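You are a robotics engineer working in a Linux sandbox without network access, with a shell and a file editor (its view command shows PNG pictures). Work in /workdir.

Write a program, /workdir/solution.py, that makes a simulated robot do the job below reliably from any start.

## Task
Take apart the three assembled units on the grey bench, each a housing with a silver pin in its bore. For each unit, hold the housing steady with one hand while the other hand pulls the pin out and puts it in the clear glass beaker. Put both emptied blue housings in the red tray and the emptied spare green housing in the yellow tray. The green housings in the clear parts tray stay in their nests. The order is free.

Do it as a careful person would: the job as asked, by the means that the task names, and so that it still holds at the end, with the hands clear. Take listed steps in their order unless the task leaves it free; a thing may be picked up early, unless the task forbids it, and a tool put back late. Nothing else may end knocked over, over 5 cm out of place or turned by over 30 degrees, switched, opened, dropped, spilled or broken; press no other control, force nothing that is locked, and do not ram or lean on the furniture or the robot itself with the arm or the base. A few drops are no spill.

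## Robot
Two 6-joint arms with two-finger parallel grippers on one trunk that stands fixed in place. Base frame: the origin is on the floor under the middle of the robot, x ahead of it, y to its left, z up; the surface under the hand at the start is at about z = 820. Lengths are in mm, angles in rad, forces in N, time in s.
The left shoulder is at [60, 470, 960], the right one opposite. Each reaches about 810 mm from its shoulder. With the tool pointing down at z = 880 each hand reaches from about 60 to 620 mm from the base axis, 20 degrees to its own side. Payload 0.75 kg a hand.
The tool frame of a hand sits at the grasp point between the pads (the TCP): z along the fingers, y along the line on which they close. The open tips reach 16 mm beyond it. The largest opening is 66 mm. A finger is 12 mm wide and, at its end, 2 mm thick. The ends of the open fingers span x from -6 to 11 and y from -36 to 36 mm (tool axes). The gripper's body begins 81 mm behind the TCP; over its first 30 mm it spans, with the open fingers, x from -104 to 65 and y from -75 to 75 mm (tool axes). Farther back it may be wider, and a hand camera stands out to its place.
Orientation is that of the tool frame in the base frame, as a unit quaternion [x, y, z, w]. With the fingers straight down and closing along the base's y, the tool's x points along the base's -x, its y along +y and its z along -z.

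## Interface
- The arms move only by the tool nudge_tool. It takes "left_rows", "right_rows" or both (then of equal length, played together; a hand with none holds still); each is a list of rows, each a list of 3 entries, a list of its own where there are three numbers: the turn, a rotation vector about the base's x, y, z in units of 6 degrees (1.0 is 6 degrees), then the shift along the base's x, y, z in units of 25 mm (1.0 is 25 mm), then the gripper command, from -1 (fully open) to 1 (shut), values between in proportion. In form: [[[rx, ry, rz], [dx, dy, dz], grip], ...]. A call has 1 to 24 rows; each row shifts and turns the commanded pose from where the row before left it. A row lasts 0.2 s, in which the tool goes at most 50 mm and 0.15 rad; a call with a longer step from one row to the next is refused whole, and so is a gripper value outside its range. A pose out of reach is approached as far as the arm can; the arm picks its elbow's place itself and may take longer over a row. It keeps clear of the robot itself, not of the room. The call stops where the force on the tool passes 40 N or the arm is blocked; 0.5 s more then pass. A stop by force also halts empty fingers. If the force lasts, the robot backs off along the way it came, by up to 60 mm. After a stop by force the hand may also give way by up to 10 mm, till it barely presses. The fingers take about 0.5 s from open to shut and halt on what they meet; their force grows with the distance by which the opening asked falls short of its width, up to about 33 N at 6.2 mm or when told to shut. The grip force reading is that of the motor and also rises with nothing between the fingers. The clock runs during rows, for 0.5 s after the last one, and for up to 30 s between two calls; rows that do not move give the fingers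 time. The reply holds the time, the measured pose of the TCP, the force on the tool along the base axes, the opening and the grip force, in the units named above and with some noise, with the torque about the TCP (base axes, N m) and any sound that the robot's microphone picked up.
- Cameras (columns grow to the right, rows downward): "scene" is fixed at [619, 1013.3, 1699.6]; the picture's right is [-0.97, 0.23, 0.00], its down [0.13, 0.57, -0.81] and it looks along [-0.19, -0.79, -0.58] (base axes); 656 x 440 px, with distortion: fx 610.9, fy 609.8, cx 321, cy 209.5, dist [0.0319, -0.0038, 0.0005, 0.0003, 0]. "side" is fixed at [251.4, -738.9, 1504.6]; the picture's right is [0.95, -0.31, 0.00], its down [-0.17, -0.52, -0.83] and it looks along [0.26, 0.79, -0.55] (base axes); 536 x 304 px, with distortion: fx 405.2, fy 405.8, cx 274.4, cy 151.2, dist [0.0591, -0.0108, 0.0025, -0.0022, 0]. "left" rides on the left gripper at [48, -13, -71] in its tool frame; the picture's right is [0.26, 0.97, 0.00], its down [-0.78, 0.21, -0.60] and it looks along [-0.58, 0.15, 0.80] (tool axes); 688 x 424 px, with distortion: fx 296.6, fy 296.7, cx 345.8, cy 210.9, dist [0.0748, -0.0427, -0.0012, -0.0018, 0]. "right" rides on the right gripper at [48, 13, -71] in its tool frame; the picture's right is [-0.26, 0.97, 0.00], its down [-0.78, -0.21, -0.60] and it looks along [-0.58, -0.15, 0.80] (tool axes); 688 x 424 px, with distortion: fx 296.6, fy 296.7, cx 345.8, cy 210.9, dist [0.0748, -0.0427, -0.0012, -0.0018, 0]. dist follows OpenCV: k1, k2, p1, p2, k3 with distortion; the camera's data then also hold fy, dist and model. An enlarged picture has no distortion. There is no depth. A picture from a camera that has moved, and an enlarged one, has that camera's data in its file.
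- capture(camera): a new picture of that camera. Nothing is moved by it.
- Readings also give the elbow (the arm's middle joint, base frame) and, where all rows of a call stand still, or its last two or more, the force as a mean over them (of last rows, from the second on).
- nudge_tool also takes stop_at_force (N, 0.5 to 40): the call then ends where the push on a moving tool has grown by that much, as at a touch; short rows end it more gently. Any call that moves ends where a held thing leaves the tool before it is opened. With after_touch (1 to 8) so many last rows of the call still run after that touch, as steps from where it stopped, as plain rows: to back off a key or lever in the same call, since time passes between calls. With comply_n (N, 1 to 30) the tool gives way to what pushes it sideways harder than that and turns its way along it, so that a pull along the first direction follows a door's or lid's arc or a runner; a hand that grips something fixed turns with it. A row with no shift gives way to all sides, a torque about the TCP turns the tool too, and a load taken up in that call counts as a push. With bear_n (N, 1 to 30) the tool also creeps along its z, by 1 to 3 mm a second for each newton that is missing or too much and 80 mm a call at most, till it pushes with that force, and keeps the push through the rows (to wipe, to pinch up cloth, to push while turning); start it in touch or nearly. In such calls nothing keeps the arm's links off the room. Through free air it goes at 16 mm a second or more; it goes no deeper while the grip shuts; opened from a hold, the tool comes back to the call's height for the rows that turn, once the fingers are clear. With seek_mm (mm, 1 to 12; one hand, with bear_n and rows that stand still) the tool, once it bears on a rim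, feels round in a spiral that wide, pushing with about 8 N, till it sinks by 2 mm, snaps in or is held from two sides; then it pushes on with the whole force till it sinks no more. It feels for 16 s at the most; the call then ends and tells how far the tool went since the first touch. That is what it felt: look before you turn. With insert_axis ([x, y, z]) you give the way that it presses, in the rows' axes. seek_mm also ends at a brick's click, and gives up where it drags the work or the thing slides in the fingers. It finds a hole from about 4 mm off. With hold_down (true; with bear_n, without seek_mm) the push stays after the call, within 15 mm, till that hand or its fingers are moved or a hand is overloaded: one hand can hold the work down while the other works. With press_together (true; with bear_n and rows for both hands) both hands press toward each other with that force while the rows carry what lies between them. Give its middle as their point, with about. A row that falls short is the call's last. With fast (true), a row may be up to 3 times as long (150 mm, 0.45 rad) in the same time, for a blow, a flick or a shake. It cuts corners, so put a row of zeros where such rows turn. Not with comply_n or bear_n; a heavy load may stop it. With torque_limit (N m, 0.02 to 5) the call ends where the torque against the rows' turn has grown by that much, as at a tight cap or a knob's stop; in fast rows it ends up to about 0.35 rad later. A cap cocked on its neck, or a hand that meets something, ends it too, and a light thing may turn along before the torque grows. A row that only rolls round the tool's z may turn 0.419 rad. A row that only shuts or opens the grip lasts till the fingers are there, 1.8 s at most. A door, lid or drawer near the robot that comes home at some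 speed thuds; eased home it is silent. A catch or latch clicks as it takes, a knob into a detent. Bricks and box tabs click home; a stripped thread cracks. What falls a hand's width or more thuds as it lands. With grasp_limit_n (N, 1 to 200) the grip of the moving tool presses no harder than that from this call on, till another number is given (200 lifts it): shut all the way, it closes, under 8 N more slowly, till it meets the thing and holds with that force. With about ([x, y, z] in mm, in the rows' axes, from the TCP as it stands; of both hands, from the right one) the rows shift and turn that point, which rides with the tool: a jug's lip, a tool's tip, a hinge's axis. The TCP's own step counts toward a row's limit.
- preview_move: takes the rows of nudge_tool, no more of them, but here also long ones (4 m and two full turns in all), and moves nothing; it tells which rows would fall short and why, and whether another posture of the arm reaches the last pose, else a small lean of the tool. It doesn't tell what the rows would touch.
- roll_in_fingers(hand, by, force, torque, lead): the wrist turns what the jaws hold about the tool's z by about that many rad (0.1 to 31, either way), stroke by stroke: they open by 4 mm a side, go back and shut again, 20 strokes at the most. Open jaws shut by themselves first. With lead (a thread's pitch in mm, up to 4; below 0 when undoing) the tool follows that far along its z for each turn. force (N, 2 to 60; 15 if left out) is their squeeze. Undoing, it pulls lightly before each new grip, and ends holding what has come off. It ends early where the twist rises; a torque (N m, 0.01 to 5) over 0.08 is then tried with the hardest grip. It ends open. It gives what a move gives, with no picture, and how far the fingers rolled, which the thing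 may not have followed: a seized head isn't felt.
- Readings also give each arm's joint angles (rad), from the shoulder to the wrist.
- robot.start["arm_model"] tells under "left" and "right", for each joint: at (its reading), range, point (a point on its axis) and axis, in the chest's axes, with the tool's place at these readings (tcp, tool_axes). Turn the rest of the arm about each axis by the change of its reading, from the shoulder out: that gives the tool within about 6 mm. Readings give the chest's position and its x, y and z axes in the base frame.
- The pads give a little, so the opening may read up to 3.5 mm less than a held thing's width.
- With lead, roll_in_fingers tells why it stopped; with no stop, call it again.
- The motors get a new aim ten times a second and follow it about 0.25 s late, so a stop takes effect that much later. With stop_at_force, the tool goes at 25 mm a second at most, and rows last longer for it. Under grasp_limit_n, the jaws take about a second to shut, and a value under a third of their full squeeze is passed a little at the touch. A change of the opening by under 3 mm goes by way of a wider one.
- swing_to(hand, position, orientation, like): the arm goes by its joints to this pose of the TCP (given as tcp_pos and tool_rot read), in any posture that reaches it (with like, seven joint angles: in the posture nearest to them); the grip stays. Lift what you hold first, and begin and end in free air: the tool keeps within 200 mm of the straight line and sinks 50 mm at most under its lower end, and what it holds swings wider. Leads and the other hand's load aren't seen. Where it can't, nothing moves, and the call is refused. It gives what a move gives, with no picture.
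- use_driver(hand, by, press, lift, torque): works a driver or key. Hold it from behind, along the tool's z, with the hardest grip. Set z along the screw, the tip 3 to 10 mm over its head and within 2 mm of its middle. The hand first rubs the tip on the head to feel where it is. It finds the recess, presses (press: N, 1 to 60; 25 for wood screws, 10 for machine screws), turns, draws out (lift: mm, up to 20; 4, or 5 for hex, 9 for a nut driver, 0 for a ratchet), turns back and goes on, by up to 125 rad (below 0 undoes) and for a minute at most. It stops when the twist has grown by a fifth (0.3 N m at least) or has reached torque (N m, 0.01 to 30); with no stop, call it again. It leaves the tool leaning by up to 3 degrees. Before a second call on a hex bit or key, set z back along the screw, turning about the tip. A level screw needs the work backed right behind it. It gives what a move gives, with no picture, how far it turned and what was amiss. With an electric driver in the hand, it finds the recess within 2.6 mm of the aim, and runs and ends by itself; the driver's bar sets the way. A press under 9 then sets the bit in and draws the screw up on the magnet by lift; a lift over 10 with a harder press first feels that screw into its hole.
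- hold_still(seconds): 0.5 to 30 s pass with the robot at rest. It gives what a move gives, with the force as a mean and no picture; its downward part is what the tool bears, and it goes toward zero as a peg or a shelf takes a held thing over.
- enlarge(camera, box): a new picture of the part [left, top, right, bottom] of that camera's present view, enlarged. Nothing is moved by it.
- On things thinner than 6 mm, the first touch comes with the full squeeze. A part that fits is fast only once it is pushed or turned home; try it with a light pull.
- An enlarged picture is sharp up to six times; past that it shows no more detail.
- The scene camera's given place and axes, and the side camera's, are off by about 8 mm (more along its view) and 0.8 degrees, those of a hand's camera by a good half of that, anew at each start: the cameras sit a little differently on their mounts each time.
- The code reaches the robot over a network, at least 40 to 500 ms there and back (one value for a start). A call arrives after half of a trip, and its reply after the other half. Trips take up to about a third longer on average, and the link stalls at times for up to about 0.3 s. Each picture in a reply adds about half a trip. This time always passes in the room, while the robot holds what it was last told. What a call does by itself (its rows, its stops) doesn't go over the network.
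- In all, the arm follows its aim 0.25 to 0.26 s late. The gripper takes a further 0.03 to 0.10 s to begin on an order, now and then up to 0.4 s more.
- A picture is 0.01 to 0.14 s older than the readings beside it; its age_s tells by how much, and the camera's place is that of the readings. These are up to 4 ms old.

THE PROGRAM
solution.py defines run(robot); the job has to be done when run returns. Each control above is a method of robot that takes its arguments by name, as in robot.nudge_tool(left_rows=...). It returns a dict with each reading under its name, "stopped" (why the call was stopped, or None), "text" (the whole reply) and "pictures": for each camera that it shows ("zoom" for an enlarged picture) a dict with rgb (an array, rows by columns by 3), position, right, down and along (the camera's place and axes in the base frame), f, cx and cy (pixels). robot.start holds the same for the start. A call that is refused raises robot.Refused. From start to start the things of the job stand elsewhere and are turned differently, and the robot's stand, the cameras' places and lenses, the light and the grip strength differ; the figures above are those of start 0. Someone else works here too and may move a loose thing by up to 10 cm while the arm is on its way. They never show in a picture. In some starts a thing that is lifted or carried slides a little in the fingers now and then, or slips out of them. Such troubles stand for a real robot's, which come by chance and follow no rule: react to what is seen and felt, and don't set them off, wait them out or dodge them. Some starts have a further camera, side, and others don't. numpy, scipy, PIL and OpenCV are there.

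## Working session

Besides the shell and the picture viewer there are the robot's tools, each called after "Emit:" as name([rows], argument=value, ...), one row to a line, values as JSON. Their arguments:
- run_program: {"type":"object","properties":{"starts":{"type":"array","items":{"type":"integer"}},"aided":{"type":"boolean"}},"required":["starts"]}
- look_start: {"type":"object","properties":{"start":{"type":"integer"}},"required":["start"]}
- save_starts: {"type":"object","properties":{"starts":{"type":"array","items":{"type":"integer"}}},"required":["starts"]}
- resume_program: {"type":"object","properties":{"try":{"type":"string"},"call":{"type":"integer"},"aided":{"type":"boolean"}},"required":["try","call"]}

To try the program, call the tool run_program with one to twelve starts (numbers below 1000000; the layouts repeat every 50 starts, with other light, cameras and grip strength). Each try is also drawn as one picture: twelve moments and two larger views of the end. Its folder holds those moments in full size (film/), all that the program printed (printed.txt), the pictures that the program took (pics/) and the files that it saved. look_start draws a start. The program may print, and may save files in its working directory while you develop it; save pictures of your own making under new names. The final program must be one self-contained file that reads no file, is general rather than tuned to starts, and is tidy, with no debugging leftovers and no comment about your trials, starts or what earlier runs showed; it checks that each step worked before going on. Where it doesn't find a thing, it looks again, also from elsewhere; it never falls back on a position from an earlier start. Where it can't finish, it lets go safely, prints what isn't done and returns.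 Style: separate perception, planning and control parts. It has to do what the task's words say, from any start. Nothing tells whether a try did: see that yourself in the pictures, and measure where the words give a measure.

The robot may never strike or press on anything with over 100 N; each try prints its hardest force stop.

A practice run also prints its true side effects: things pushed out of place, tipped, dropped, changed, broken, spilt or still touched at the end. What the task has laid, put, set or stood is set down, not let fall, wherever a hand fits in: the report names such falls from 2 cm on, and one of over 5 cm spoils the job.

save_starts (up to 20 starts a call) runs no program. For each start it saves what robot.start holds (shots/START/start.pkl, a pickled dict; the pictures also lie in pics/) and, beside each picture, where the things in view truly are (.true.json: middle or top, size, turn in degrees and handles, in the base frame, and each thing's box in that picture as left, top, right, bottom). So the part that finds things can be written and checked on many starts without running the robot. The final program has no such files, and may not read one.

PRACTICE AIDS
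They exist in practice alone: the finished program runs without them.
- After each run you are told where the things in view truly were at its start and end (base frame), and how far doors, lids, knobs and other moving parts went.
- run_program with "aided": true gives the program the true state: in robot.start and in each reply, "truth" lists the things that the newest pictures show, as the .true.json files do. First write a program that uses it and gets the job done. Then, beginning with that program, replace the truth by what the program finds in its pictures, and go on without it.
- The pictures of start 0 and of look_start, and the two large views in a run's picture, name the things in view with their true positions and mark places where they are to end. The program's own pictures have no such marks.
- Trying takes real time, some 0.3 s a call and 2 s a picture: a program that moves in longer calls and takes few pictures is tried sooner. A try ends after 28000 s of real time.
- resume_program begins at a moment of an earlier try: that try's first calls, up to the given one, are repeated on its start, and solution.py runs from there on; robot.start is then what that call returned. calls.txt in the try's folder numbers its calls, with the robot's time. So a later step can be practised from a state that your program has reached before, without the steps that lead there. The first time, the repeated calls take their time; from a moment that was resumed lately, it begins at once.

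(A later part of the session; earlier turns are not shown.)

```bash
cd /workdir; cat src/b_perc.py; cat dev/t_perc.py
```

```text
# ======================================================================================
# Perception
# ======================================================================================

class View:
    """A white-balanced picture and the pose of the camera that took it."""

    def __init__(self, picture):
        self.image = white_balanced(picture["rgb"])
        self.f = picture["f"]
        self.lens = np.array([[self.f, 0, picture["cx"]],
                              [0, picture.get("fy", self.f), picture["cy"]], [0, 0, 1.0]])
        self.distortion = np.array(picture.get("dist", np.zeros(5)), float)
        axes = np.array([picture["right"], picture["down"], picture["along"]], float).T
        self.pose = Pose(np.array(picture["position"], float), Rotation.from_matrix(axes).as_matrix())
        self.size = np.array(self.image.shape[1::-1])
        brightest = self.image.max(2)
        black = (brightest < 88) & (brightest - self.image.min(2) < 8 + 0.15 * brightest)
        self.robot = ndimage.binary_opening(black, np.ones((7, 7)))  # the robot is nearly black
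        self.near_robot = ndimage.binary_dilation(self.robot, iterations=4)

    def pixels(self, points, pose=None):
        """Where world points appear; those behind the camera or far outside its field at -1e4."""
        local = (pose or self.pose).local(points)
        flat = local[..., :2] / np.maximum(local[..., 2:], 1e-3)
        x, y = flat[..., 0], flat[..., 1]
        square = x * x + y * y
        k1, k2, p1, p2, k3 = self.distortion
        radial = 1 + square * (k1 + square * (k2 + square * k3))
        bent = np.stack([x * radial + 2 * p1 * x * y + p2 * (square + 2 * x * x),
                         y * radial + p1 * (square + 2 * y * y) + 2 * p2 * x * y], -1)
        return np.where(square[..., None] < 2.2, bent * np.diag(self.lens)[:2] + self.lens[:2, 2], -1e4)

    def flatten(self, pixels):
        """Pixels as undistorted coordinates on the plane one unit before the camera."""
        pixels = np.asarray(pixels, float).reshape(-1, 1, 2)
        return cv2.undistortPoints(pixels, self.lens, self.distortion).reshape(-1, 2)

    def rays(self, pixels):
        flat = self.flatten(pixels)
        return np.c_[flat, np.ones(len(flat))] @ self.pose.R.T

    def on_level(self, pixels, z):
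        """Where the rays of these pixels meet the level z."""
        rays = self.rays(pixels)
        return self.pose.p + rays * ((z - self.pose.p[2]) / np.minimum(rays[:, 2:], -1e-3))

    def scale_at(self, point):
        """Pixels per mm at a world point."""
        return self.f / max(self.pose.local(point)[2], 1.0)

    def shows(self, pixels):
        """Which of these pixels lie in the picture and are not hidden by the robot."""
        inside = ((pixels > 1) & (pixels < self.size - 2)).all(-1)
        return inside & (sample(self.near_robot, pixels) < 0.5)


def white_balanced(rgb):
    """The picture scaled so that its grey parts, mostly the bench, are (150, 150, 150)."""
    image = np.asarray(rgb, np.float32)
    few = image[::4, ::4].reshape(-1, 3)
    high, low = few.max(1), few.min(1)
    grey = few[(high > 75) & (high < 240) & (high - low < 0.33 * high)]
    return image * (150 / np.median(grey, 0)) if len(grey) > 100 else image


def sample(picture, pixels):
    """Bilinear values of a one-channel picture; zero outside it."""
    return ndimage.map_coordinates(picture, [pixels[..., 1], pixels[..., 0]], np.float32, order=1)


def colour_score(image, colour):
    """Positive on things of this colour; it passes zero at their edge."""
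    red, green, blue = np.moveaxis(image, -1, 0)
    if colour == "blue":
        return blue - 1.3 * np.maximum(red, green) - 8
    if colour == "green":
        return np.minimum(green - 1.45 * red - 12, 3 * (green - blue) + 10)
    if colour == "red":
        return red - 1.5 * np.maximum(green, blue) - 8
    return np.minimum(red, 1.15 * green) - 1.6 * blue - 8


def edge_of(mask, score):
    """The sub-pixel points on the mask's border at which the score passes zero."""
    points = []
    for dy, dx in ((1, 0), (0, 1)):
        height, width = mask.shape[0] - dy, mask.shape[1] - dx
        first, second = score[:height, :width], score[dy:, dx:]
        y, x = np.nonzero((mask[:height, :width] != mask[dy:, dx:]) & (first * second < 0))
        share = first[y, x] / (first[y, x] - second[y, x])
        points.append(np.c_[x + dx * share, y + dy * share])
    return np.vstack(points)


def thinned(points, count):
    return points[np.linspace(0, len(points) - 1, min(count, len(points))).astype(int)]


def silhouette(points):
    """The convex outline of points in a camera's frame, on the plane one unit before it."""
    flat = points[:, :2] / np.maximum(points[:, 2:], 5.0)
    return flat[cv2.convexHull((flat * 1000).astype(np.float32), returnPoints=False).ravel()]


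def outside_by(outline, points):
    """The signed distance of points from a convex outline."""
    edges = np.roll(outline, -1, 0) - outline
    normals = edges[:, ::-1] * [1, -1] / np.maximum(np.hypot(*edges.T), 1e-12)[:, None]
    return (points @ normals.T - (normals * outline).sum(1)).max(1)


# ---- Housings and trays: coloured blobs, fitted with their models' silhouettes ----

@dataclass
class Blob:
    colour: str
    middle: np.ndarray
    area: int
    edge: np.ndarray  # flattened coordinates, without the stretches that the robot hides


def find_blobs(view, colour):
    score = colour_score(view.image, colour)
    labels, _ = ndimage.label(ndimage.binary_closing(score > 0, border_value=0) | (score > 0))
    blobs = []
    for label, window in enumerate(ndimage.find_objects(labels), 1):
        window = tuple(slice(max(0, span.start - 2), span.stop + 2) for span in window)
        mask = labels[window] == label
        if mask.sum() < 60:
            continue
        mask = ndimage.binary_fill_holes(mask)
        corner = np.array([window[1].start, window[0].start])
        edge = edge_of(mask, score[window]) + corner
        edge = edge[view.shows(edge)]
        if len(edge) >= 24:
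            middle = np.argwhere(mask).mean(0)[::-1] + corner
            blobs.append(Blob(colour, middle, int(mask.sum()), view.flatten(thinned(edge, 130))))
    return blobs


def outline_misfit(colour, with_pin, pose, edge):
    """How far edge points lie outside the coloured region of a thing posed in the camera's frame."""
    def distance(part):
        return outside_by(silhouette(pose.place(part)), edge)

    misfit = np.min([distance(part) for part in SOLIDS[colour]], 0)
    if with_pin:
        pin = np.maximum(distance(PIN_BODY[colour]), distance(ABOVE_BORE[colour]))
        misfit = np.maximum(misfit, -pin)
    return misfit


PIN_BODY = {colour: cylinder(PIN_RADIUS, 0, PIN_LENGTH[colour]) for colour in TRAY_FOR}
ABOVE_BORE = {colour: cylinder(BORE_RADIUS, BOSS_HEIGHT[colour], PIN_LENGTH[colour] + 5)
              for colour in TRAY_FOR}


@dataclass
class Sighting:
    """A housing or tray as one view shows it."""
    view: View
    blob: Blob
    with_pin: bool
    pose: Pose
    noise: float  # of an edge point, in flattened coordinates

    def misfit(self, pose=None, camera=None):
        relative = (camera or self.view.pose).inverse() @ (pose or self.pose)
        return outline_misfit(self.blob.colour, self.with_pin, relative, self.blob.edge) / self.noise

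    def refine(self, spread, scales, rounds=5):
        start = self.pose
        term = (lambda change: self.misfit(start.varied(change)), np.eye(6))
        self.pose = start.varied(solve([term], spread, scales, rounds=rounds))
        return self

    @property
    def agreement(self):
        """From 0 to 1: how much of the blob's edge lies on the model's outline."""
        return float(np.mean(1 / (1 + (self.misfit() / 2) ** 2)))

    @property
    def coverage(self):
        """The share of the model's whole outline that the blob's edge confirms."""
        relative = self.view.pose.inverse() @ self.pose
        outline = silhouette(relative.place(np.vstack(SOLIDS[self.blob.colour])))
        offsets = self.blob.edge[np.abs(self.misfit()) < 3] - outline.mean(0)
        offsets = offsets @ np.linalg.inv(np.linalg.cholesky(np.cov(outline.T))).T
        return len(set(np.floor(np.arctan2(*offsets.T) / np.pi * 8))) / 16


def fit_blob(view, blob, with_pin, doubt, level=BENCH, guess=None):
    """The best upright fit to a blob; doubt is the camera's uncertainty in (degrees, mm)."""
    is_tray = blob.colour not in TRAY_FOR
    x, y, _ = view.on_level(blob.middle, level + (22 if is_tray else 8))[0]
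    starts = [standing(x, y, yaw, level) for yaw in (0, 45, 90, 135)]
    if guess is not None:
        starts = [guess, standing(x, y, guess.yaw, level)]
    distance = np.linalg.norm(starts[0].p - view.pose.p)
    noise = max(0.4 / view.f, 0.17 / distance)
    size = (60 if is_tray else 20) / distance / noise
    spread = [doubt[0], doubt[0], 90, 150, 150, np.hypot(doubt[1], distance * np.radians(doubt[0]) / 2)]
    rough = [Sighting(view, blob, with_pin, start, noise) for start in starts]
    for sighting in rough:
        sighting.refine([1e-3, 1e-3, 90, 150, 150, 1e-3], (size, size / 4), rounds=3)
    best = min(rough, key=lambda sighting: np.abs(sighting.misfit()).mean())
    return best.refine(spread, (max(size / 4, 6), 4, 1.5))


def in_work_area(point):
    return all(low < value < high for value, (low, high) in zip(point, WORK_AREA))


def plausible_blobs(view, colour):
    """The blobs of a colour whose place and size suit a housing or tray on the bench."""
    full = FLANGE_LENGTH * FLANGE_WIDTH if colour in TRAY_FOR else TRAY_WIDTH * TRAY_LENGTH
    blobs = []
    for blob in find_blobs(view, colour):
        place = view.on_level(blob.middle, BENCH + 10)[0]
        if in_work_area(place) and 0.1 < blob.area / view.scale_at(place) ** 2 / full < 2.6:
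            blobs.append(blob)
    return blobs


def sight_all(view, colour, doubt, with_pin):
    """The housings or trays of a colour that a view shows well, best first."""
    fits = [fit_blob(view, blob, with_pin, doubt) for blob in plausible_blobs(view, colour)]
    good = [fit for fit in fits if fit.agreement > 0.6 and fit.coverage > 0.45]
    return sorted(good, key=lambda fit: -fit.agreement * fit.coverage)


# ---- The hand cameras' true place on the hands, from the fingers in their pictures ----

def finger_end(sign):
    """The last 35 mm of a fully open finger, in the tool frame."""
    half = FULL_OPENING / 2
    return np.vstack([box((-1.3, 8.7), sign * (half + np.array([0, 1.65])), [TIPS[2]]),
                      box((-13.2, 16.1), sign * (half + np.array([3.1, 15.9])), [TIPS[2] - 35])])


def fit_mount(views, nominal):
    """The camera's pose in the tool frame, and how well it fits, from views with open fingers.

    The fingers stay put while the background changes, so the brightest of several views shows them
    on a light ground.
    """
    view = views[0]
    score = 95 - np.max([other.image.max(2) for other in views], 0)
    labels, _ = ndimage.label(ndimage.binary_opening(score > 0, iterations=2))
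    large = np.bincount(labels.ravel()) > 6000
    large[0] = False
    mask = ndimage.binary_dilation(large[labels], iterations=3) & (score > 0)
    edge = edge_of(ndimage.binary_fill_holes(mask), score)
    fingers, tips = [], []
    for sign in (-1, 1):
        end, root = view.pixels(finger_end(sign).reshape(2, 4, 3).mean(1), nominal)
        near = edge[np.linalg.norm(edge - end, axis=1) < 80]
        if len(near) < 40:
            return nominal, 0.0
        tip = near[np.argmax(near @ (end - root))]
        tips.append((finger_end(sign)[:4].mean(0), tip))
        fingers.append((finger_end(sign),
                        view.flatten(thinned(edge[np.linalg.norm(edge - tip, axis=1) < 90], 150))))

    def tip_misfit(change):
        return np.concatenate([view.pixels(point, nominal.varied(change)) - tip for point, tip in tips]) / 4

    def misfit(change):
        camera = nominal.varied(change)
        return np.concatenate([outside_by(silhouette(camera.local(finger)), points)
                               for finger, points in fingers]) * view.f / 0.3

    spread = [0.3] * 3 + [3.5] * 3
    change = solve([(tip_misfit, np.eye(6))], spread, (10,))
    change = solve([(misfit, np.eye(6))], spread, (20, 6, 2), change, rounds=8)
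    return nominal.varied(change), float(np.mean(np.abs(misfit(change)) < 2))


exec(open('src/a_head.py').read()+open('src/b_perc.py').read())
import pickle,json,sys,time
np.set_printoptions(precision=1,suppress=True,linewidth=200)
KIND={'bearing housing':'blue','spare bearing housing':'green','reject tray':'red','hold tray':'yellow'}
for s in eval(sys.argv[1]):
    S=pickle.load(open(f'shots/{s}/start.pkl','rb')); T=json.load(open(f'shots/{s}/pics/000_scene.true.json'))['things']
    line=f'{s}'; t0=time.time()
    for cam,p in S['pictures'].items():
        v=View(p); line+=f'\n   {cam:5s}'
        if cam in SIDES:
            tool=Pose(np.array(S[cam+'_tcp_pos']),Rotation.from_quat(S[cam+'_tool_rot']).as_matrix()); nom=tool.inverse()@v.pose
            m,q=fit_mount([v],nom); v.pose=tool@m; line+=f' mount{m.p-nom.p} {q:.2f}'
        for col in ('blue','green','red','yellow'):
            for f in sight_all(v,col,(3,8) if cam in SIDES else (0.6,8),col in TRAY_FOR):
                d=min([np.linalg.norm(f.pose.p[:2]-t['centre'][:2]) for t in T if KIND.get(t['name'])==col and t['centre'][2]<850] or [-1])
                line+=f' {col[0]}:{d:.0f}({f.agreement:.2f},{f.coverage:.1f},z{f.pose.p[2]-820:.0f})'
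    print(line,f'{time.time()-t0:.1f}s')
```

```bash
cd /workdir; cat dev/lib0.py dev/gmodel.py dev/jo.py dev/srv1.py; cat dev/cat.py
```

```text
import numpy as np, pickle, cv2
from scipy.spatial.transform import Rotation as Rot
np.set_printoptions(precision=1,suppress=True,linewidth=200)
SH={'left':np.array([60,470,960.]),'right':np.array([60,-470,960.])}
def proj(p,X):
    d=np.asarray(X,float)-p['position']; z=d@p['along']
    return np.array([p['cx']+p['f']*(d@p['right'])/z, p['cy']+p['f']*(d@p['down'])/z])
def tool_rot(head,tilt,roll=0):
    """head: azimuth the fingers lean toward (deg), tilt from vertical (deg)"""
    R0=np.array([[-1,0,0],[0,1,0],[0,0,-1.]])
    return Rot.from_euler('z',head,degrees=True).as_matrix()@Rot.from_euler('y',-tilt,degrees=True).as_matrix()@R0@Rot.from_euler('z',roll,degrees=True).as_matrix()
def heading(h,P):
    d=np.asarray(P)[:2]-SH[h][:2]; return np.degrees(np.arctan2(d[1],d[0]))
class Bot:
    def __init__(s,robot):
        s.r=robot; s.st=dict(robot.start); s.grip={'left':-1,'right':-1}; s.log=[]
    def upd(s,r,tag=''):
        s.st.update({k:v for k,v in r.items() if k!='pictures'}); 
        e={k:v for k,v in s.st.items() if k not in('pictures','arm_model')}; e['tag']=tag; e['pictures']=r.get('pictures',{}); s.log.append(e)
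        if r.get('stopped'): print('STOP',r['stopped'])
        for k in r:
            if 'sound' in k or 'hear' in k or 'micro' in k: print('SOUND',k,r[k])
        return r
    def pose(s,h): return np.array(s.st[h+'_tcp_pos']),Rot.from_quat(s.st[h+'_tool_rot']).as_matrix()
    def rel(s,h,dp,rv=(0,0,0),step=35,astep=0.12,n=None,**kw):
        dp=np.asarray(dp,float); rv=np.asarray(rv,float)
        n=n or int(max(1,np.ceil(np.linalg.norm(dp)/step),np.ceil(np.linalg.norm(rv)/astep)))
        row=[(rv/n/np.radians(6)).tolist(),(dp/n/25).tolist(),s.grip[h]]
        while n>0:
            r=s.upd(s.r.nudge_tool(**{h+'_rows':[row]*min(n,24)},**kw)); n-=24
            if r['stopped']: break
        return r
    def go(s,h,P,R=None,it=2,**kw):
        for i in range(it):
            p,R0=s.pose(h); rv=np.zeros(3) if R is None else Rot.from_matrix(R@R0.T).as_rotvec()
            if i and np.linalg.norm(P-p)<1.5 and np.linalg.norm(rv)<0.01: break
            r=s.rel(h,np.asarray(P)-p,rv,**kw)
            if r['stopped']: break
        return r
    def setgrip(s,h,g,n=1,**kw):
        s.grip[h]=g; return s.upd(s.r.nudge_tool(**{h+'_rows':[[[0,0,0],[0,0,0],g]]*n},**kw))
    def cap(s,cam,tag=''): return s.upd(s.r.capture(camera=cam),tag)['pictures'][cam]
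    def zoom(s,cam,X,half_mm,tag=''):
        p=s.r.start['pictures'][cam] if cam in('scene','side') else None
        u,v=proj(p,X); k=half_mm*p['f']/np.linalg.norm(np.asarray(X)-p['position']); H,W=p['rgb'].shape[:2]
        box=[int(max(0,u-k*W/H)),int(max(0,v-k)),int(min(W,u+k*W/H)),int(min(H,v+k))]
        return s.upd(s.r.enlarge(camera=cam,box=box),tag)['pictures']['zoom']
    def show(s,h,t=''):
        print(t,h,np.array(s.st[h+'_tcp_pos']),'F',np.array(s.st[h+'_wrist_force']),'w',s.st[h+'_grip_width'],'gf',s.st[h+'_gripper_force'],'q',np.round(s.st[h+'_joint angles'],2).tolist())
    def save(s): pickle.dump(s.log,open('log.pkl','wb'))
    def truth(s,name): return [t for t in s.st['truth'] if t['name']==name]
import numpy as np
def box(x,y,z): return np.array([[a,b,c] for a in x for b in y for c in z],float)
def hand_parts(side,w):
    """convex parts in the tool frame; side=+1 left"""
    P=[]
    for sg in (-1,1):
        sec=[(16.4,(-1.3,8.7),(0,1.7)),(-30,(-18,19),(4,24)),(-45,(-26,30),(6,26)),(-55,(-26,30),(6,26))]
        P.append(np.vstack([box(x,sg*(w/2+np.array(y)),[z]) for z,x,y in sec]))
        P.append(box((-17,23),sg*(w/2+np.array([6,26])),(-55,-72)))
    P.append(box((-17,23),(-75,75),(-70,-96)))
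    P.append(np.vstack([box((-22,26),(-75,75),(-93,-98)),box((-30,36),(-30,30),(-93,-98))]))
    P.append(box((-38,16),(-20,20),(-82,-135)))
    P.append(box((-22,22),(-28,28),(-130,-215)))
    P.append(box((43,65),-side*15+np.array([-11,11]),(-67,-89)))
    P.append(box((20,50),-side*15+np.array([-4,4]),(-77,-86)))
    P.append(np.vstack([box([x],(-22,22),[z]) for x,z in ((-36,-113),(-36,-132),(-68,-135),(-106,-121),(-106,-114),(-96,-93),(-55,-110))]))
    return P
import sys; sys.path.insert(0,'dev')
from vis0 import *
st=int(sys.argv[1]); D=pickle.load(open(f'dev/err_{st}.pkl','rb')); S=pickle.load(open(f'shots/{st}/start.pkl','rb'))
def jac(h,q):
    m=S['arm_model'][h]; R=np.eye(3); t=np.zeros(3); A=[];P=[]
    for j in (0,1,3,4,5,6):
        a=np.array(m['axis'][j]); p=np.array(m['point'][j]); A.append(R@a); P.append(R@p+t)
        Rj=Rot.from_rotvec(a/np.linalg.norm(a)*(q[j]-m['at'][j])).as_matrix(); t=t+R@(p-Rj@p); R=R@Rj
    tcp=R@m['tcp']+t; A=np.array(A); P=np.array(P)
    return np.vstack([A.T,np.radians(np.cross(A,tcp-P)).T]),tcp+[0,0,960],R@np.array(m['tool_axes']).T
for h in ('left','right'):
    d=[x for x in D if x[0]==h and np.sqrt(np.diag(x[5]))[3:].max()<1.0]
    print(h,len(d),'fk err',np.abs([jac(h,x[1])[1]-x[2] for x in d]).max(0))
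    I=np.eye(3);Z=np.zeros((3,3))
    models={'const':lambda x:np.eye(6),'joints':lambda x:jac(h,x[1])[0],'joints+t':lambda x:np.hstack([jac(h,x[1])[0],np.vstack([Z,I])]),
      'joints+tool':lambda x:np.hstack([jac(h,x[1])[0],np.vstack([Z,x[3]])]),
      'tool+base':lambda x:np.block([[I,x[3],Z,Z],[Z,Z,I,x[3]]]),
      'joints+t+tool':lambda x:np.hstack([jac(h,x[1])[0],np.vstack([Z,I]),np.block([[x[3],Z],[Z,x[3]]])])}
    for n,f in models.items():
        A=[];b=[]
        for x in d:
            W=np.linalg.cholesky(np.linalg.inv(x[5]*4+np.diag([.1,.1,.1,.3,.3,.3])**2)).T; A.append(W@f(x)); b.append(W@x[4])
        A=np.vstack(A); b=np.concatenate(b); p=np.linalg.solve(A.T@A+np.eye(A.shape[1])/8**2,A.T@b)
        r=np.array([x[4]-f(x)@p for x in d]); print(f'  {n:14s} chi {np.sqrt(np.mean((A@p-b)**2)):.2f} rms',r.std(0),'p',p.round(1))
KIND={'bearing housing':'blue','spare bearing housing':'green','reject tray':'red','hold tray':'yellow'}
def arm_error(b,h):
    c=Cam(b.cap(h,'err')); tcp,Rt=b.pose(h); c.pos=tcp+Rt@b.mount[h][0]; c.R=Rt@b.mount[h][1]; obs=[]; B={k:blobs2(c,k) for k in KIND.values()}
    for t in b.st['truth']:
        if t['name'] not in KIND or t['centre'][2]>850: continue
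        kind=KIND[t['name']]; U=np.array([*t['centre'][:2],820.]); X=c.loc(U+[0,0,10]); tray='tray' in t['name']
        if X[2]<60 or not B[kind] or abs(X[0]/X[2])>1.3 or abs(X[1]/X[2])>0.8: continue
        uv=c.pix(X)[0]; bl=min(B[kind],key=lambda b:np.linalg.norm(b[0]-uv)-(b[2]**.5 if tray else 0))
        if np.linalg.norm(bl[0]-uv)>c.f*(90 if tray else 45)/X[2]+12: continue
        Rz=Rot.from_euler('z',t['yaw'],degrees=True).as_matrix()
        obs.append(([P@Rz.T+U for P in ([tray_pts([12,5.5,14,1])] if tray else unit_parts(kind))],c.undist(bl[1][::2]),kind))
    def res(x):
        dR=Rot.from_rotvec(np.radians(x[:3])).as_matrix(); T=lambda P:(P-(tcp+x[3:]+dR@(c.pos-tcp)))@dR@c.R
        return np.concatenate([(unit_sdf(P,T,Q) if len(P)>1 else sdf(hull(T(P[0])),Q))*c.f for P,Q,k in obs])
    x,r,C=gn(res,np.zeros(6),[4,4,4,10,10,10],(20,6,2,1),noise=1.5)
    print('err',h,x,np.median(abs(r)).round(2),''.join(o[2][0] for o in obs)); b.err[h]=x
def tip_to(b,h,P,R,along=16,**kw):
    """put the middle of the fingertips at the true point P"""
    x=b.err[h]; dR=Rot.from_rotvec(np.radians(x[:3])).as_matrix()
    return b.go(h,np.asarray(P,float)-R@[3.7,0,along]-x[3:],dR.T@R,**kw)
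def tip(b,h):
    x=b.err[h]; p,R=b.pose(h); return p+x[3:]+Rot.from_rotvec(np.radians(x[:3])).as_matrix()@R@[3.7,0,16]
def pins(b,tag=''):
    b.cap('scene'); print(tag,[(t['name'][:5],[int(v) for v in t['centre']],t['tilt']) for t in b.st['truth'] if ('pin' in t['name'] or 'beaker' in t['name'])])
def width(w): return 1-w/33
import sys,cv2,numpy as np
# usage: cat.py out ncols scale files...
out=sys.argv[1]; n=int(sys.argv[2]); sc=float(sys.argv[3]); fs=sys.argv[4:]
ims=[cv2.imread(f) for f in fs]
ims=[cv2.resize(i,None,fx=sc,fy=sc,interpolation=cv2.INTER_AREA) for i in ims]
h=max(i.shape[0] for i in ims); w=max(i.shape[1] for i in ims)
M=np.zeros((h*((len(ims)+n-1)//n),w*n,3),np.uint8)
for k,i in enumerate(ims):
    cv2.putText(i,fs[k].split('/')[-1][:-4],(3,12),0,0.4,(0,255,255),1)
    M[k//n*h:k//n*h+i.shape[0],k%n*w:k%n*w+i.shape[1]]=i
cv2.imwrite(out,M)
```

View /workdir/start0/pics/000_scene.png

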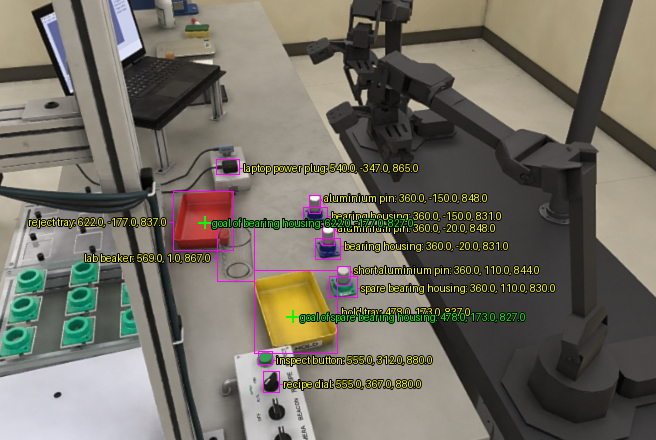

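```bash
cd /workdir; cat dev/srv0.py dev/two.py; cat solution.py | tail -60; ls runs/007_start12 runs/007_start12/pics; cat shots/0/pics/000_scene.true.json | head -c 3500
```

```text
FING=np.array([-1.3,8.7,16.35,1.65,0.341,0.212,0.089,0.408])
def finger(sg,w,g=FING):
    x0,x1,zt,t,a,b,cc,d=g; S=35
    return np.array([[x,sg*(w/2+y),z] for z,xs,ys in ((zt,(x0,x1),(0,t)),(zt-S,(x0-a*S,x1+b*S),(cc*S,t+d*S))) for x in xs for y in ys])
def calib(e,h,p):
    c=Cam(p); Rt=Rot.from_quat(e[h+'_tool_rot']).as_matrix(); tcp=np.array(e[h+'_tcp_pos'])
    c.pos=(c.pos-tcp)@Rt; c.R=Rt.T@c.R
    im=balance(c.rgb); v=95-im.max(2); col=im.max(2)-im.min(2)
    m=ndi.binary_opening((v>0)&(col<25),iterations=2); lab,n=ndi.label(m); big=np.bincount(lab.ravel())>6000; big[0]=0
    m=ndi.binary_fill_holes(ndi.binary_dilation(big[lab],iterations=2)&(v>0)); E=contour(v,m); Q=[]
    for sg in (-1,1):
        tip=c.pix(c.loc([3.7,33*sg,16]))[0]; d=np.linalg.norm(E-tip,axis=1); Q.append(c.undist(E[d<95][::2]))
    def res(x):
        R=Rot.from_rotvec(np.radians(x[3:])).as_matrix()@c.R
        return np.concatenate([sdf(hull((finger(sg,66)-c.pos-x[:3])@R),q)*c.f for sg,q in zip((-1,1),Q)]+[x[:3]/2.5,x[3:]/0.3])
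    x=np.zeros(6)
    for fs in (10,2,.5): x=least_squares(res,x,loss='cauchy',f_scale=fs).x
    print('calib',h,x,np.median(abs(res(x))))
    return c.pos+x[:3],Rot.from_rotvec(np.radians(x[3:])).as_matrix()@c.R
def locate(b,h,kind,U,yaw=-90,pin=True):
    """returns unit foot in reading coordinates, dR"""
    c=Cam(b.cap(h,'loc')); p,R=b.pose(h); mp,mR=b.mount[h]; c.pos=p+R@mp; c.R=R@mR
    uv=c.pix(c.loc(U+[0,0,5]))[0]; bl=min(blobs(c,kind),key=lambda b:np.linalg.norm(b[0]-uv)); Q=c.undist(bl[1])
    Rz=Rot.from_euler('z',yaw,degrees=True).as_matrix(); parts=[P@Rz.T for P in unit_parts(kind,pin)]
    def res(x):
        dR=Rot.from_rotvec(np.radians(x[:3])).as_matrix()
        return np.concatenate([unit_sdf(parts,lambda P:c.loc(P@dR+U+x[3:]),Q)*c.f,x[:3]/3])
    x=np.zeros(6)
    for fs in (30,5,1.5,0.6): x=least_squares(res,x,loss='cauchy',f_scale=fs).x
    dR=Rot.from_rotvec(np.radians(x[:3])).as_matrix(); Ur=p+dR@(U+x[3:]-p)
    print('  loc',h,kind,'U',Ur,'rot',x[:3],'med',np.median(abs(res(x))).round(2),'tcp',p)
    return Ur,dR
def approach(b,h,kind,U,zg,head,tilt,backs=(90,40,0),pin=True,roll=0,yaw=-90,along=11):
    Rw=tool_rot(head,tilt,roll); dR=np.eye(3); U=np.array(U,float)
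    for k,back in enumerate(backs):
        P=U+[0,0,zg]-Rw@[3.7,0,along]-Rw[:,2]*back
        if back>0: P=P-Rw[:,0]*-0.15*back
        b.go(h,P,dR.T@Rw,it=3 if back<50 else 1,step=25); b.show(h)
        if back>0: U,dR=locate(b,h,kind,U,pin=pin,yaw=yaw)
    return U,dR
def tr(b,tag=''):
    b.cap('scene'); print(tag,[(t['name'][:7],t['centre'],t['yaw'],t['tilt']) for t in b.st['truth'] if 'pin' in t['name'] or 'housing' in t['name'] or 'beaker' in t['name']])
import sys; sys.path.insert(0,'dev')
from gmodel import *
from lib0 import tool_rot
from scipy.spatial import ConvexHull, cKDTree
def cloud(side,w,step=3):
    out=[]
    for P in hand_parts(side,w):
        h=ConvexHull(P)
        for tri in P[h.simplices]:
            n=int(np.linalg.norm(tri-np.roll(tri,1,0),axis=1).max()/step)+1
            a,b=np.meshgrid(np.arange(n+1),np.arange(n+1)); m=a+b<=n
            out.append(tri[0]+np.outer(a[m]/n,tri[1]-tri[0])+np.outer(b[m]/n,tri[2]-tri[0]))
    P=np.vstack(out); return P[np.unique(np.round(P/step),axis=0,return_index=True)[1]]
Hc=cloud(-1,36,4); Pc=cloud(1,45,4); tree=cKDTree(Hc); print(len(Hc))
def place(P,head,tilt,roll,z,along):
    R=tool_rot(head,tilt,roll); return R,np.array([0,0,z])-R@[3.7,0,along]
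for hroll,proll in ((0,0),(180,0),(0,180)):
  for th in (40,45,50,55):
    R1,p1=place(Hc,90,th,hroll,16,12); low=(Hc@R1.T+p1)[Hc[:,2]<-40,2].min()
    print(f'holder roll {hroll} tilt {th} pinroll {proll} low {low:.0f}',end=' | ')
    for rel in (180,150,210,130,230):
        row=[]
        for ph in (20,30,40,50):
            d=1e9
            for lift in (0,20,40):
                R2,p2=place(Pc,90+rel,ph,proll,42+lift,12); d=min(d,tree.query(((Pc[::3]@R2.T+p2)-p1)@R1,distance_upper_bound=40)[0].min())
            row.append(int(min(d,40)))
        print(rel,row,end=' ')
    print()
def approach(b,h,kind,U,zg,head,tilt,backs=(90,40,0),pin=True,roll=0,yaw=-90,along=11):
    Rw=tool_rot(head,tilt,roll); dR=np.eye(3); U=np.array(U,float)
    for k,back in enumerate(backs):
        P=U+[0,0,zg]-Rw@[3.7,0,along]-Rw[:,2]*back
        if back>0: P=P-Rw[:,0]*-0.15*back
        b.go(h,P,dR.T@Rw,it=3 if back<50 else 1,step=25); b.show(h)
        if back>0: U,dR=locate(b,h,kind,U,pin=pin,yaw=yaw)
    return U,dR
def tr(b,tag=''):
    b.cap('scene'); print(tag,[(t['name'][:7],t['centre'],t['yaw'],t['tilt']) for t in b.st['truth'] if 'pin' in t['name'] or 'housing' in t['name'] or 'beaker' in t['name']])
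KIND={'bearing housing':'blue','spare bearing housing':'green','reject tray':'red','hold tray':'yellow'}
def arm_error(b,h):
    c=Cam(b.cap(h,'err')); tcp,Rt=b.pose(h); c.pos=tcp+Rt@b.mount[h][0]; c.R=Rt@b.mount[h][1]; obs=[]; B={k:blobs2(c,k) for k in KIND.values()}
    for t in b.st['truth']:
        if t['name'] not in KIND or t['centre'][2]>850: continue
        kind=KIND[t['name']]; U=np.array([*t['centre'][:2],820.]); X=c.loc(U+[0,0,10]); tray='tray' in t['name']
        if X[2]<60 or not B[kind] or abs(X[0]/X[2])>1.3 or abs(X[1]/X[2])>0.8: continue
        uv=c.pix(X)[0]; bl=min(B[kind],key=lambda b:np.linalg.norm(b[0]-uv)-(b[2]**.5 if tray else 0))
        if np.linalg.norm(bl[0]-uv)>c.f*(90 if tray else 45)/X[2]+12: continue
        Rz=Rot.from_euler('z',t['yaw'],degrees=True).as_matrix()
        obs.append(([P@Rz.T+U for P in ([tray_pts([12,5.5,14,1])] if tray else unit_parts(kind))],c.undist(bl[1][::2]),kind))
    def res(x):
        dR=Rot.from_rotvec(np.radians(x[:3])).as_matrix(); T=lambda P:(P-(tcp+x[3:]+dR@(c.pos-tcp)))@dR@c.R
        return np.concatenate([(unit_sdf(P,T,Q) if len(P)>1 else sdf(hull(T(P[0])),Q))*c.f for P,Q,k in obs])
    x,r,C=gn(res,np.zeros(6),[4,4,4,10,10,10],(20,6,2,1),noise=1.5)
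    print('err',h,x,np.median(abs(r)).round(2),''.join(o[2][0] for o in obs)); b.err[h]=x
def tip_to(b,h,P,R,along=16,**kw):
    """put the middle of the fingertips at the true point P"""
    x=b.err[h]; dR=Rot.from_rotvec(np.radians(x[:3])).as_matrix()
    return b.go(h,np.asarray(P,float)-R@[3.7,0,along]-x[3:],dR.T@R,**kw)
def tip(b,h):
    x=b.err[h]; p,R=b.pose(h); return p+x[3:]+Rot.from_rotvec(np.radians(x[:3])).as_matrix()@R@[3.7,0,16]
def pins(b,tag=''):
    b.cap('scene'); print(tag,[(t['name'][:5],[int(v) for v in t['centre']],t['tilt']) for t in b.st['truth'] if ('pin' in t['name'] or 'beaker' in t['name'])])
def width(w): return 1-w/33
def run(robot):
    b=Bot(robot); b.err={}
    try:
        b.mount={h:calib(robot.start,h,robot.start['pictures'][h]) for h in SH}
        T=robot.start['truth']; Bk=np.array([*b.truth('lab beaker')[0]['centre'][:2],820.])
        us=sorted([np.array([*t['centre'][:2],820.]) for t in T if t['name']=='aluminium pin'],key=lambda u:u[1])
        h='right'; b.go('left',np.array([230,330,1050.]),it=1)
        b.go(h,np.array([us[0][0]-30,us[0][1]+50,1000]),tool_rot(40,5),it=1); arm_error(b,h)
        for k,U in enumerate(us):
            R=tool_rot(heading(h,Bk),10)
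            b.grip[h]=-1
            tip_to(b,h,U+[0,0,130],R,it=1); tip_to(b,h,U+[0,0,57-14],R,it=3,step=20); print('tip',tip(b,h)-U); b.cap(h,'pre')
            b.setgrip(h,1); b.show(h,'shut'); pins(b)
            tip_to(b,h,U+[0,0,170],R,it=1,step=20); b.cap(h,'held'); pins(b,'held'); print('tip',tip(b,h))
            tip_to(b,h,Bk+[0,0,160],R,it=2,step=20); b.cap(h,'over'); pins(b,'over'); print('tip',tip(b,h))
            tip_to(b,h,Bk+[0,0,110],R,it=2,step=10); b.cap(h,'in'); b.zoom('scene',Bk+[0,0,70],90)
            if k==1:
                for j in range(10):
                    r=b.rel(h,[0,0,-5],n=2,stop_at_force=6); b.show(h); print('   tip',tip(b,h)-Bk)
                    if r['stopped']: break
                b.cap(h,'deep'); b.zoom('scene',Bk+[0,0,70],90)
            pins(b,'before release')
            r=b.setgrip(h,width(32)); b.show(h,'open'); print([l for l in r['text'].split('\n') if not l.startswith(h)]); pins(b,'after'); b.zoom('scene',Bk+[0,0,70],90)
            tip_to(b,h,Bk+[0,0,170],R,it=1,step=15)
    finally: b.save()
runs/007_start12:
calls.txt
film
film.png
log.pkl
pics
printed.txt
solution.py

runs/007_start12/pics:
000_left.json
000_left.png
000_right.json
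000_right.png
000_scene.json
000_scene.png
000_side.json
000_side.png
003_right.json
003_right.png
009_right.json
009_right.png
011_scene.json
011_scene.png
013_right.json
013_right.png
014_scene.json
014_scene.png
017_right.json
017_right.png
018_scene.json
018_scene.png
021_right.json
021_right.png
022_zoom.json
022_zoom.png
023_scene.json
023_scene.png
025_scene.json
025_scene.png
026_zoom.json
026_zoom.png
033_right.json
033_right.png
035_scene.json
035_scene.png
037_right.json
037_right.png
038_scene.json
038_scene.png
041_right.json
041_right.png
042_scene.json
042_scene.png
045_right.json
045_right.png
046_zoom.json
046_zoom.png
048_right.json
048_right.png
049_zoom.json
049_zoom.png
051_scene.json
051_scene.png
053_scene.json
053_scene.png
054_zoom.json
054_zoom.png
{"time_s": 0.0, "things": [{"name": "bearing housing", "centre": [360.0, -150.0, 831.0], "size": [58.0, 48.0, 23.0], "yaw": -90.0, "tilt": 0, "foot_top_z": [820.0, 843.0], "box": [303, 207, 327, 225]}, {"name": "aluminium pin", "centre": [360.0, -150.0, 848.0], "size": [25.0, 25.0, 57.0], "yaw": -90.0, "tilt": 0, "foot_top_z": [820.0, 877.0], "box": [309, 195, 320, 213]}, {"name": "lab beaker", "centre": [569.0, 1.0, 867.0], "size": [75.0, 71.0, 95.0], "yaw": 122.0, "tilt": 0, "foot_top_z": [820.0, 915.0], "box": [217, 226, 254, 281]}, {"name": "bearing housing", "centre": [360.0, -20.0, 831.0], "size": [58.0, 48.0, 23.0], "yaw": -90.0, "tilt": 0, "foot_top_z": [820.0, 843.0], "box": [315, 238, 340, 259]}, {"name": "aluminium pin", "centre": [360.0, -20.0, 848.0], "size": [25.0, 25.0, 57.0], "yaw": -90.0, "tilt": 0, "foot_top_z": [820.0, 877.0], "box": [322, 226, 334, 245]}, {"name": "spare bearing housing", "centre": [360.0, 110.0, 830.0], "size": [58.0, 48.0, 20.0], "yaw": -90.0, "tilt": 0, "foot_top_z":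 [820.0, 840.0], "box": [329, 276, 357, 297]}, {"name": "short aluminium pin", "centre": [360.0, 110.0, 844.0], "size": [25.0, 25.0, 48.0], "yaw": -90.0, "tilt": 0, "foot_top_z": [820.0, 868.0], "box": [337, 266, 350, 285]}, {"name": "reject tray", "centre": [622.0, -177.0, 837.0], "size": [125.0, 190.0, 35.0], "yaw": -10.0, "tilt": 0, "foot_top_z": [820.0, 855.0], "box": [173, 191, 233, 250]}, {"name": "hold tray", "centre": [478.0, 173.0, 837.0], "size": [125.0, 190.0, 35.0], "yaw": -177.0, "tilt": 0, "foot_top_z": [820.0, 855.0], "box": [254, 270, 337, 353]}, {"name": "inspect button", "centre": [555.0, 312.0, 880.0], "handles": [[555.0, 312.0, 884.0]], "moves": "slides", "axis": [0.0, 0.0, -1.0], "now": -0.0, "shut_open": [0.0, 4.0], "box": [258, 351, 272, 364]}, {"name": "laptop power plug", "centre": [540.0, -347.0, 865.0], "size": [36.0, 40.0, 43.0], "yaw": 90.0, "tilt": 0, "foot_top_z": [843.0, 886.0], "box": [216, 159, 239, 174]}, {"name": "recipe dial", "centre": [555.0, 367.0, 880.0], "handles": [[555.0, 367.0, 885.0]], "moves": "turns", "axis": [0.0, 0.0, -1.0], "pivot": [555.0, 367.0, 872.0], "now": -45.0, "shut_open": [-45.0, 45.0], "box": [263, 371, 279, 392]}]}
```

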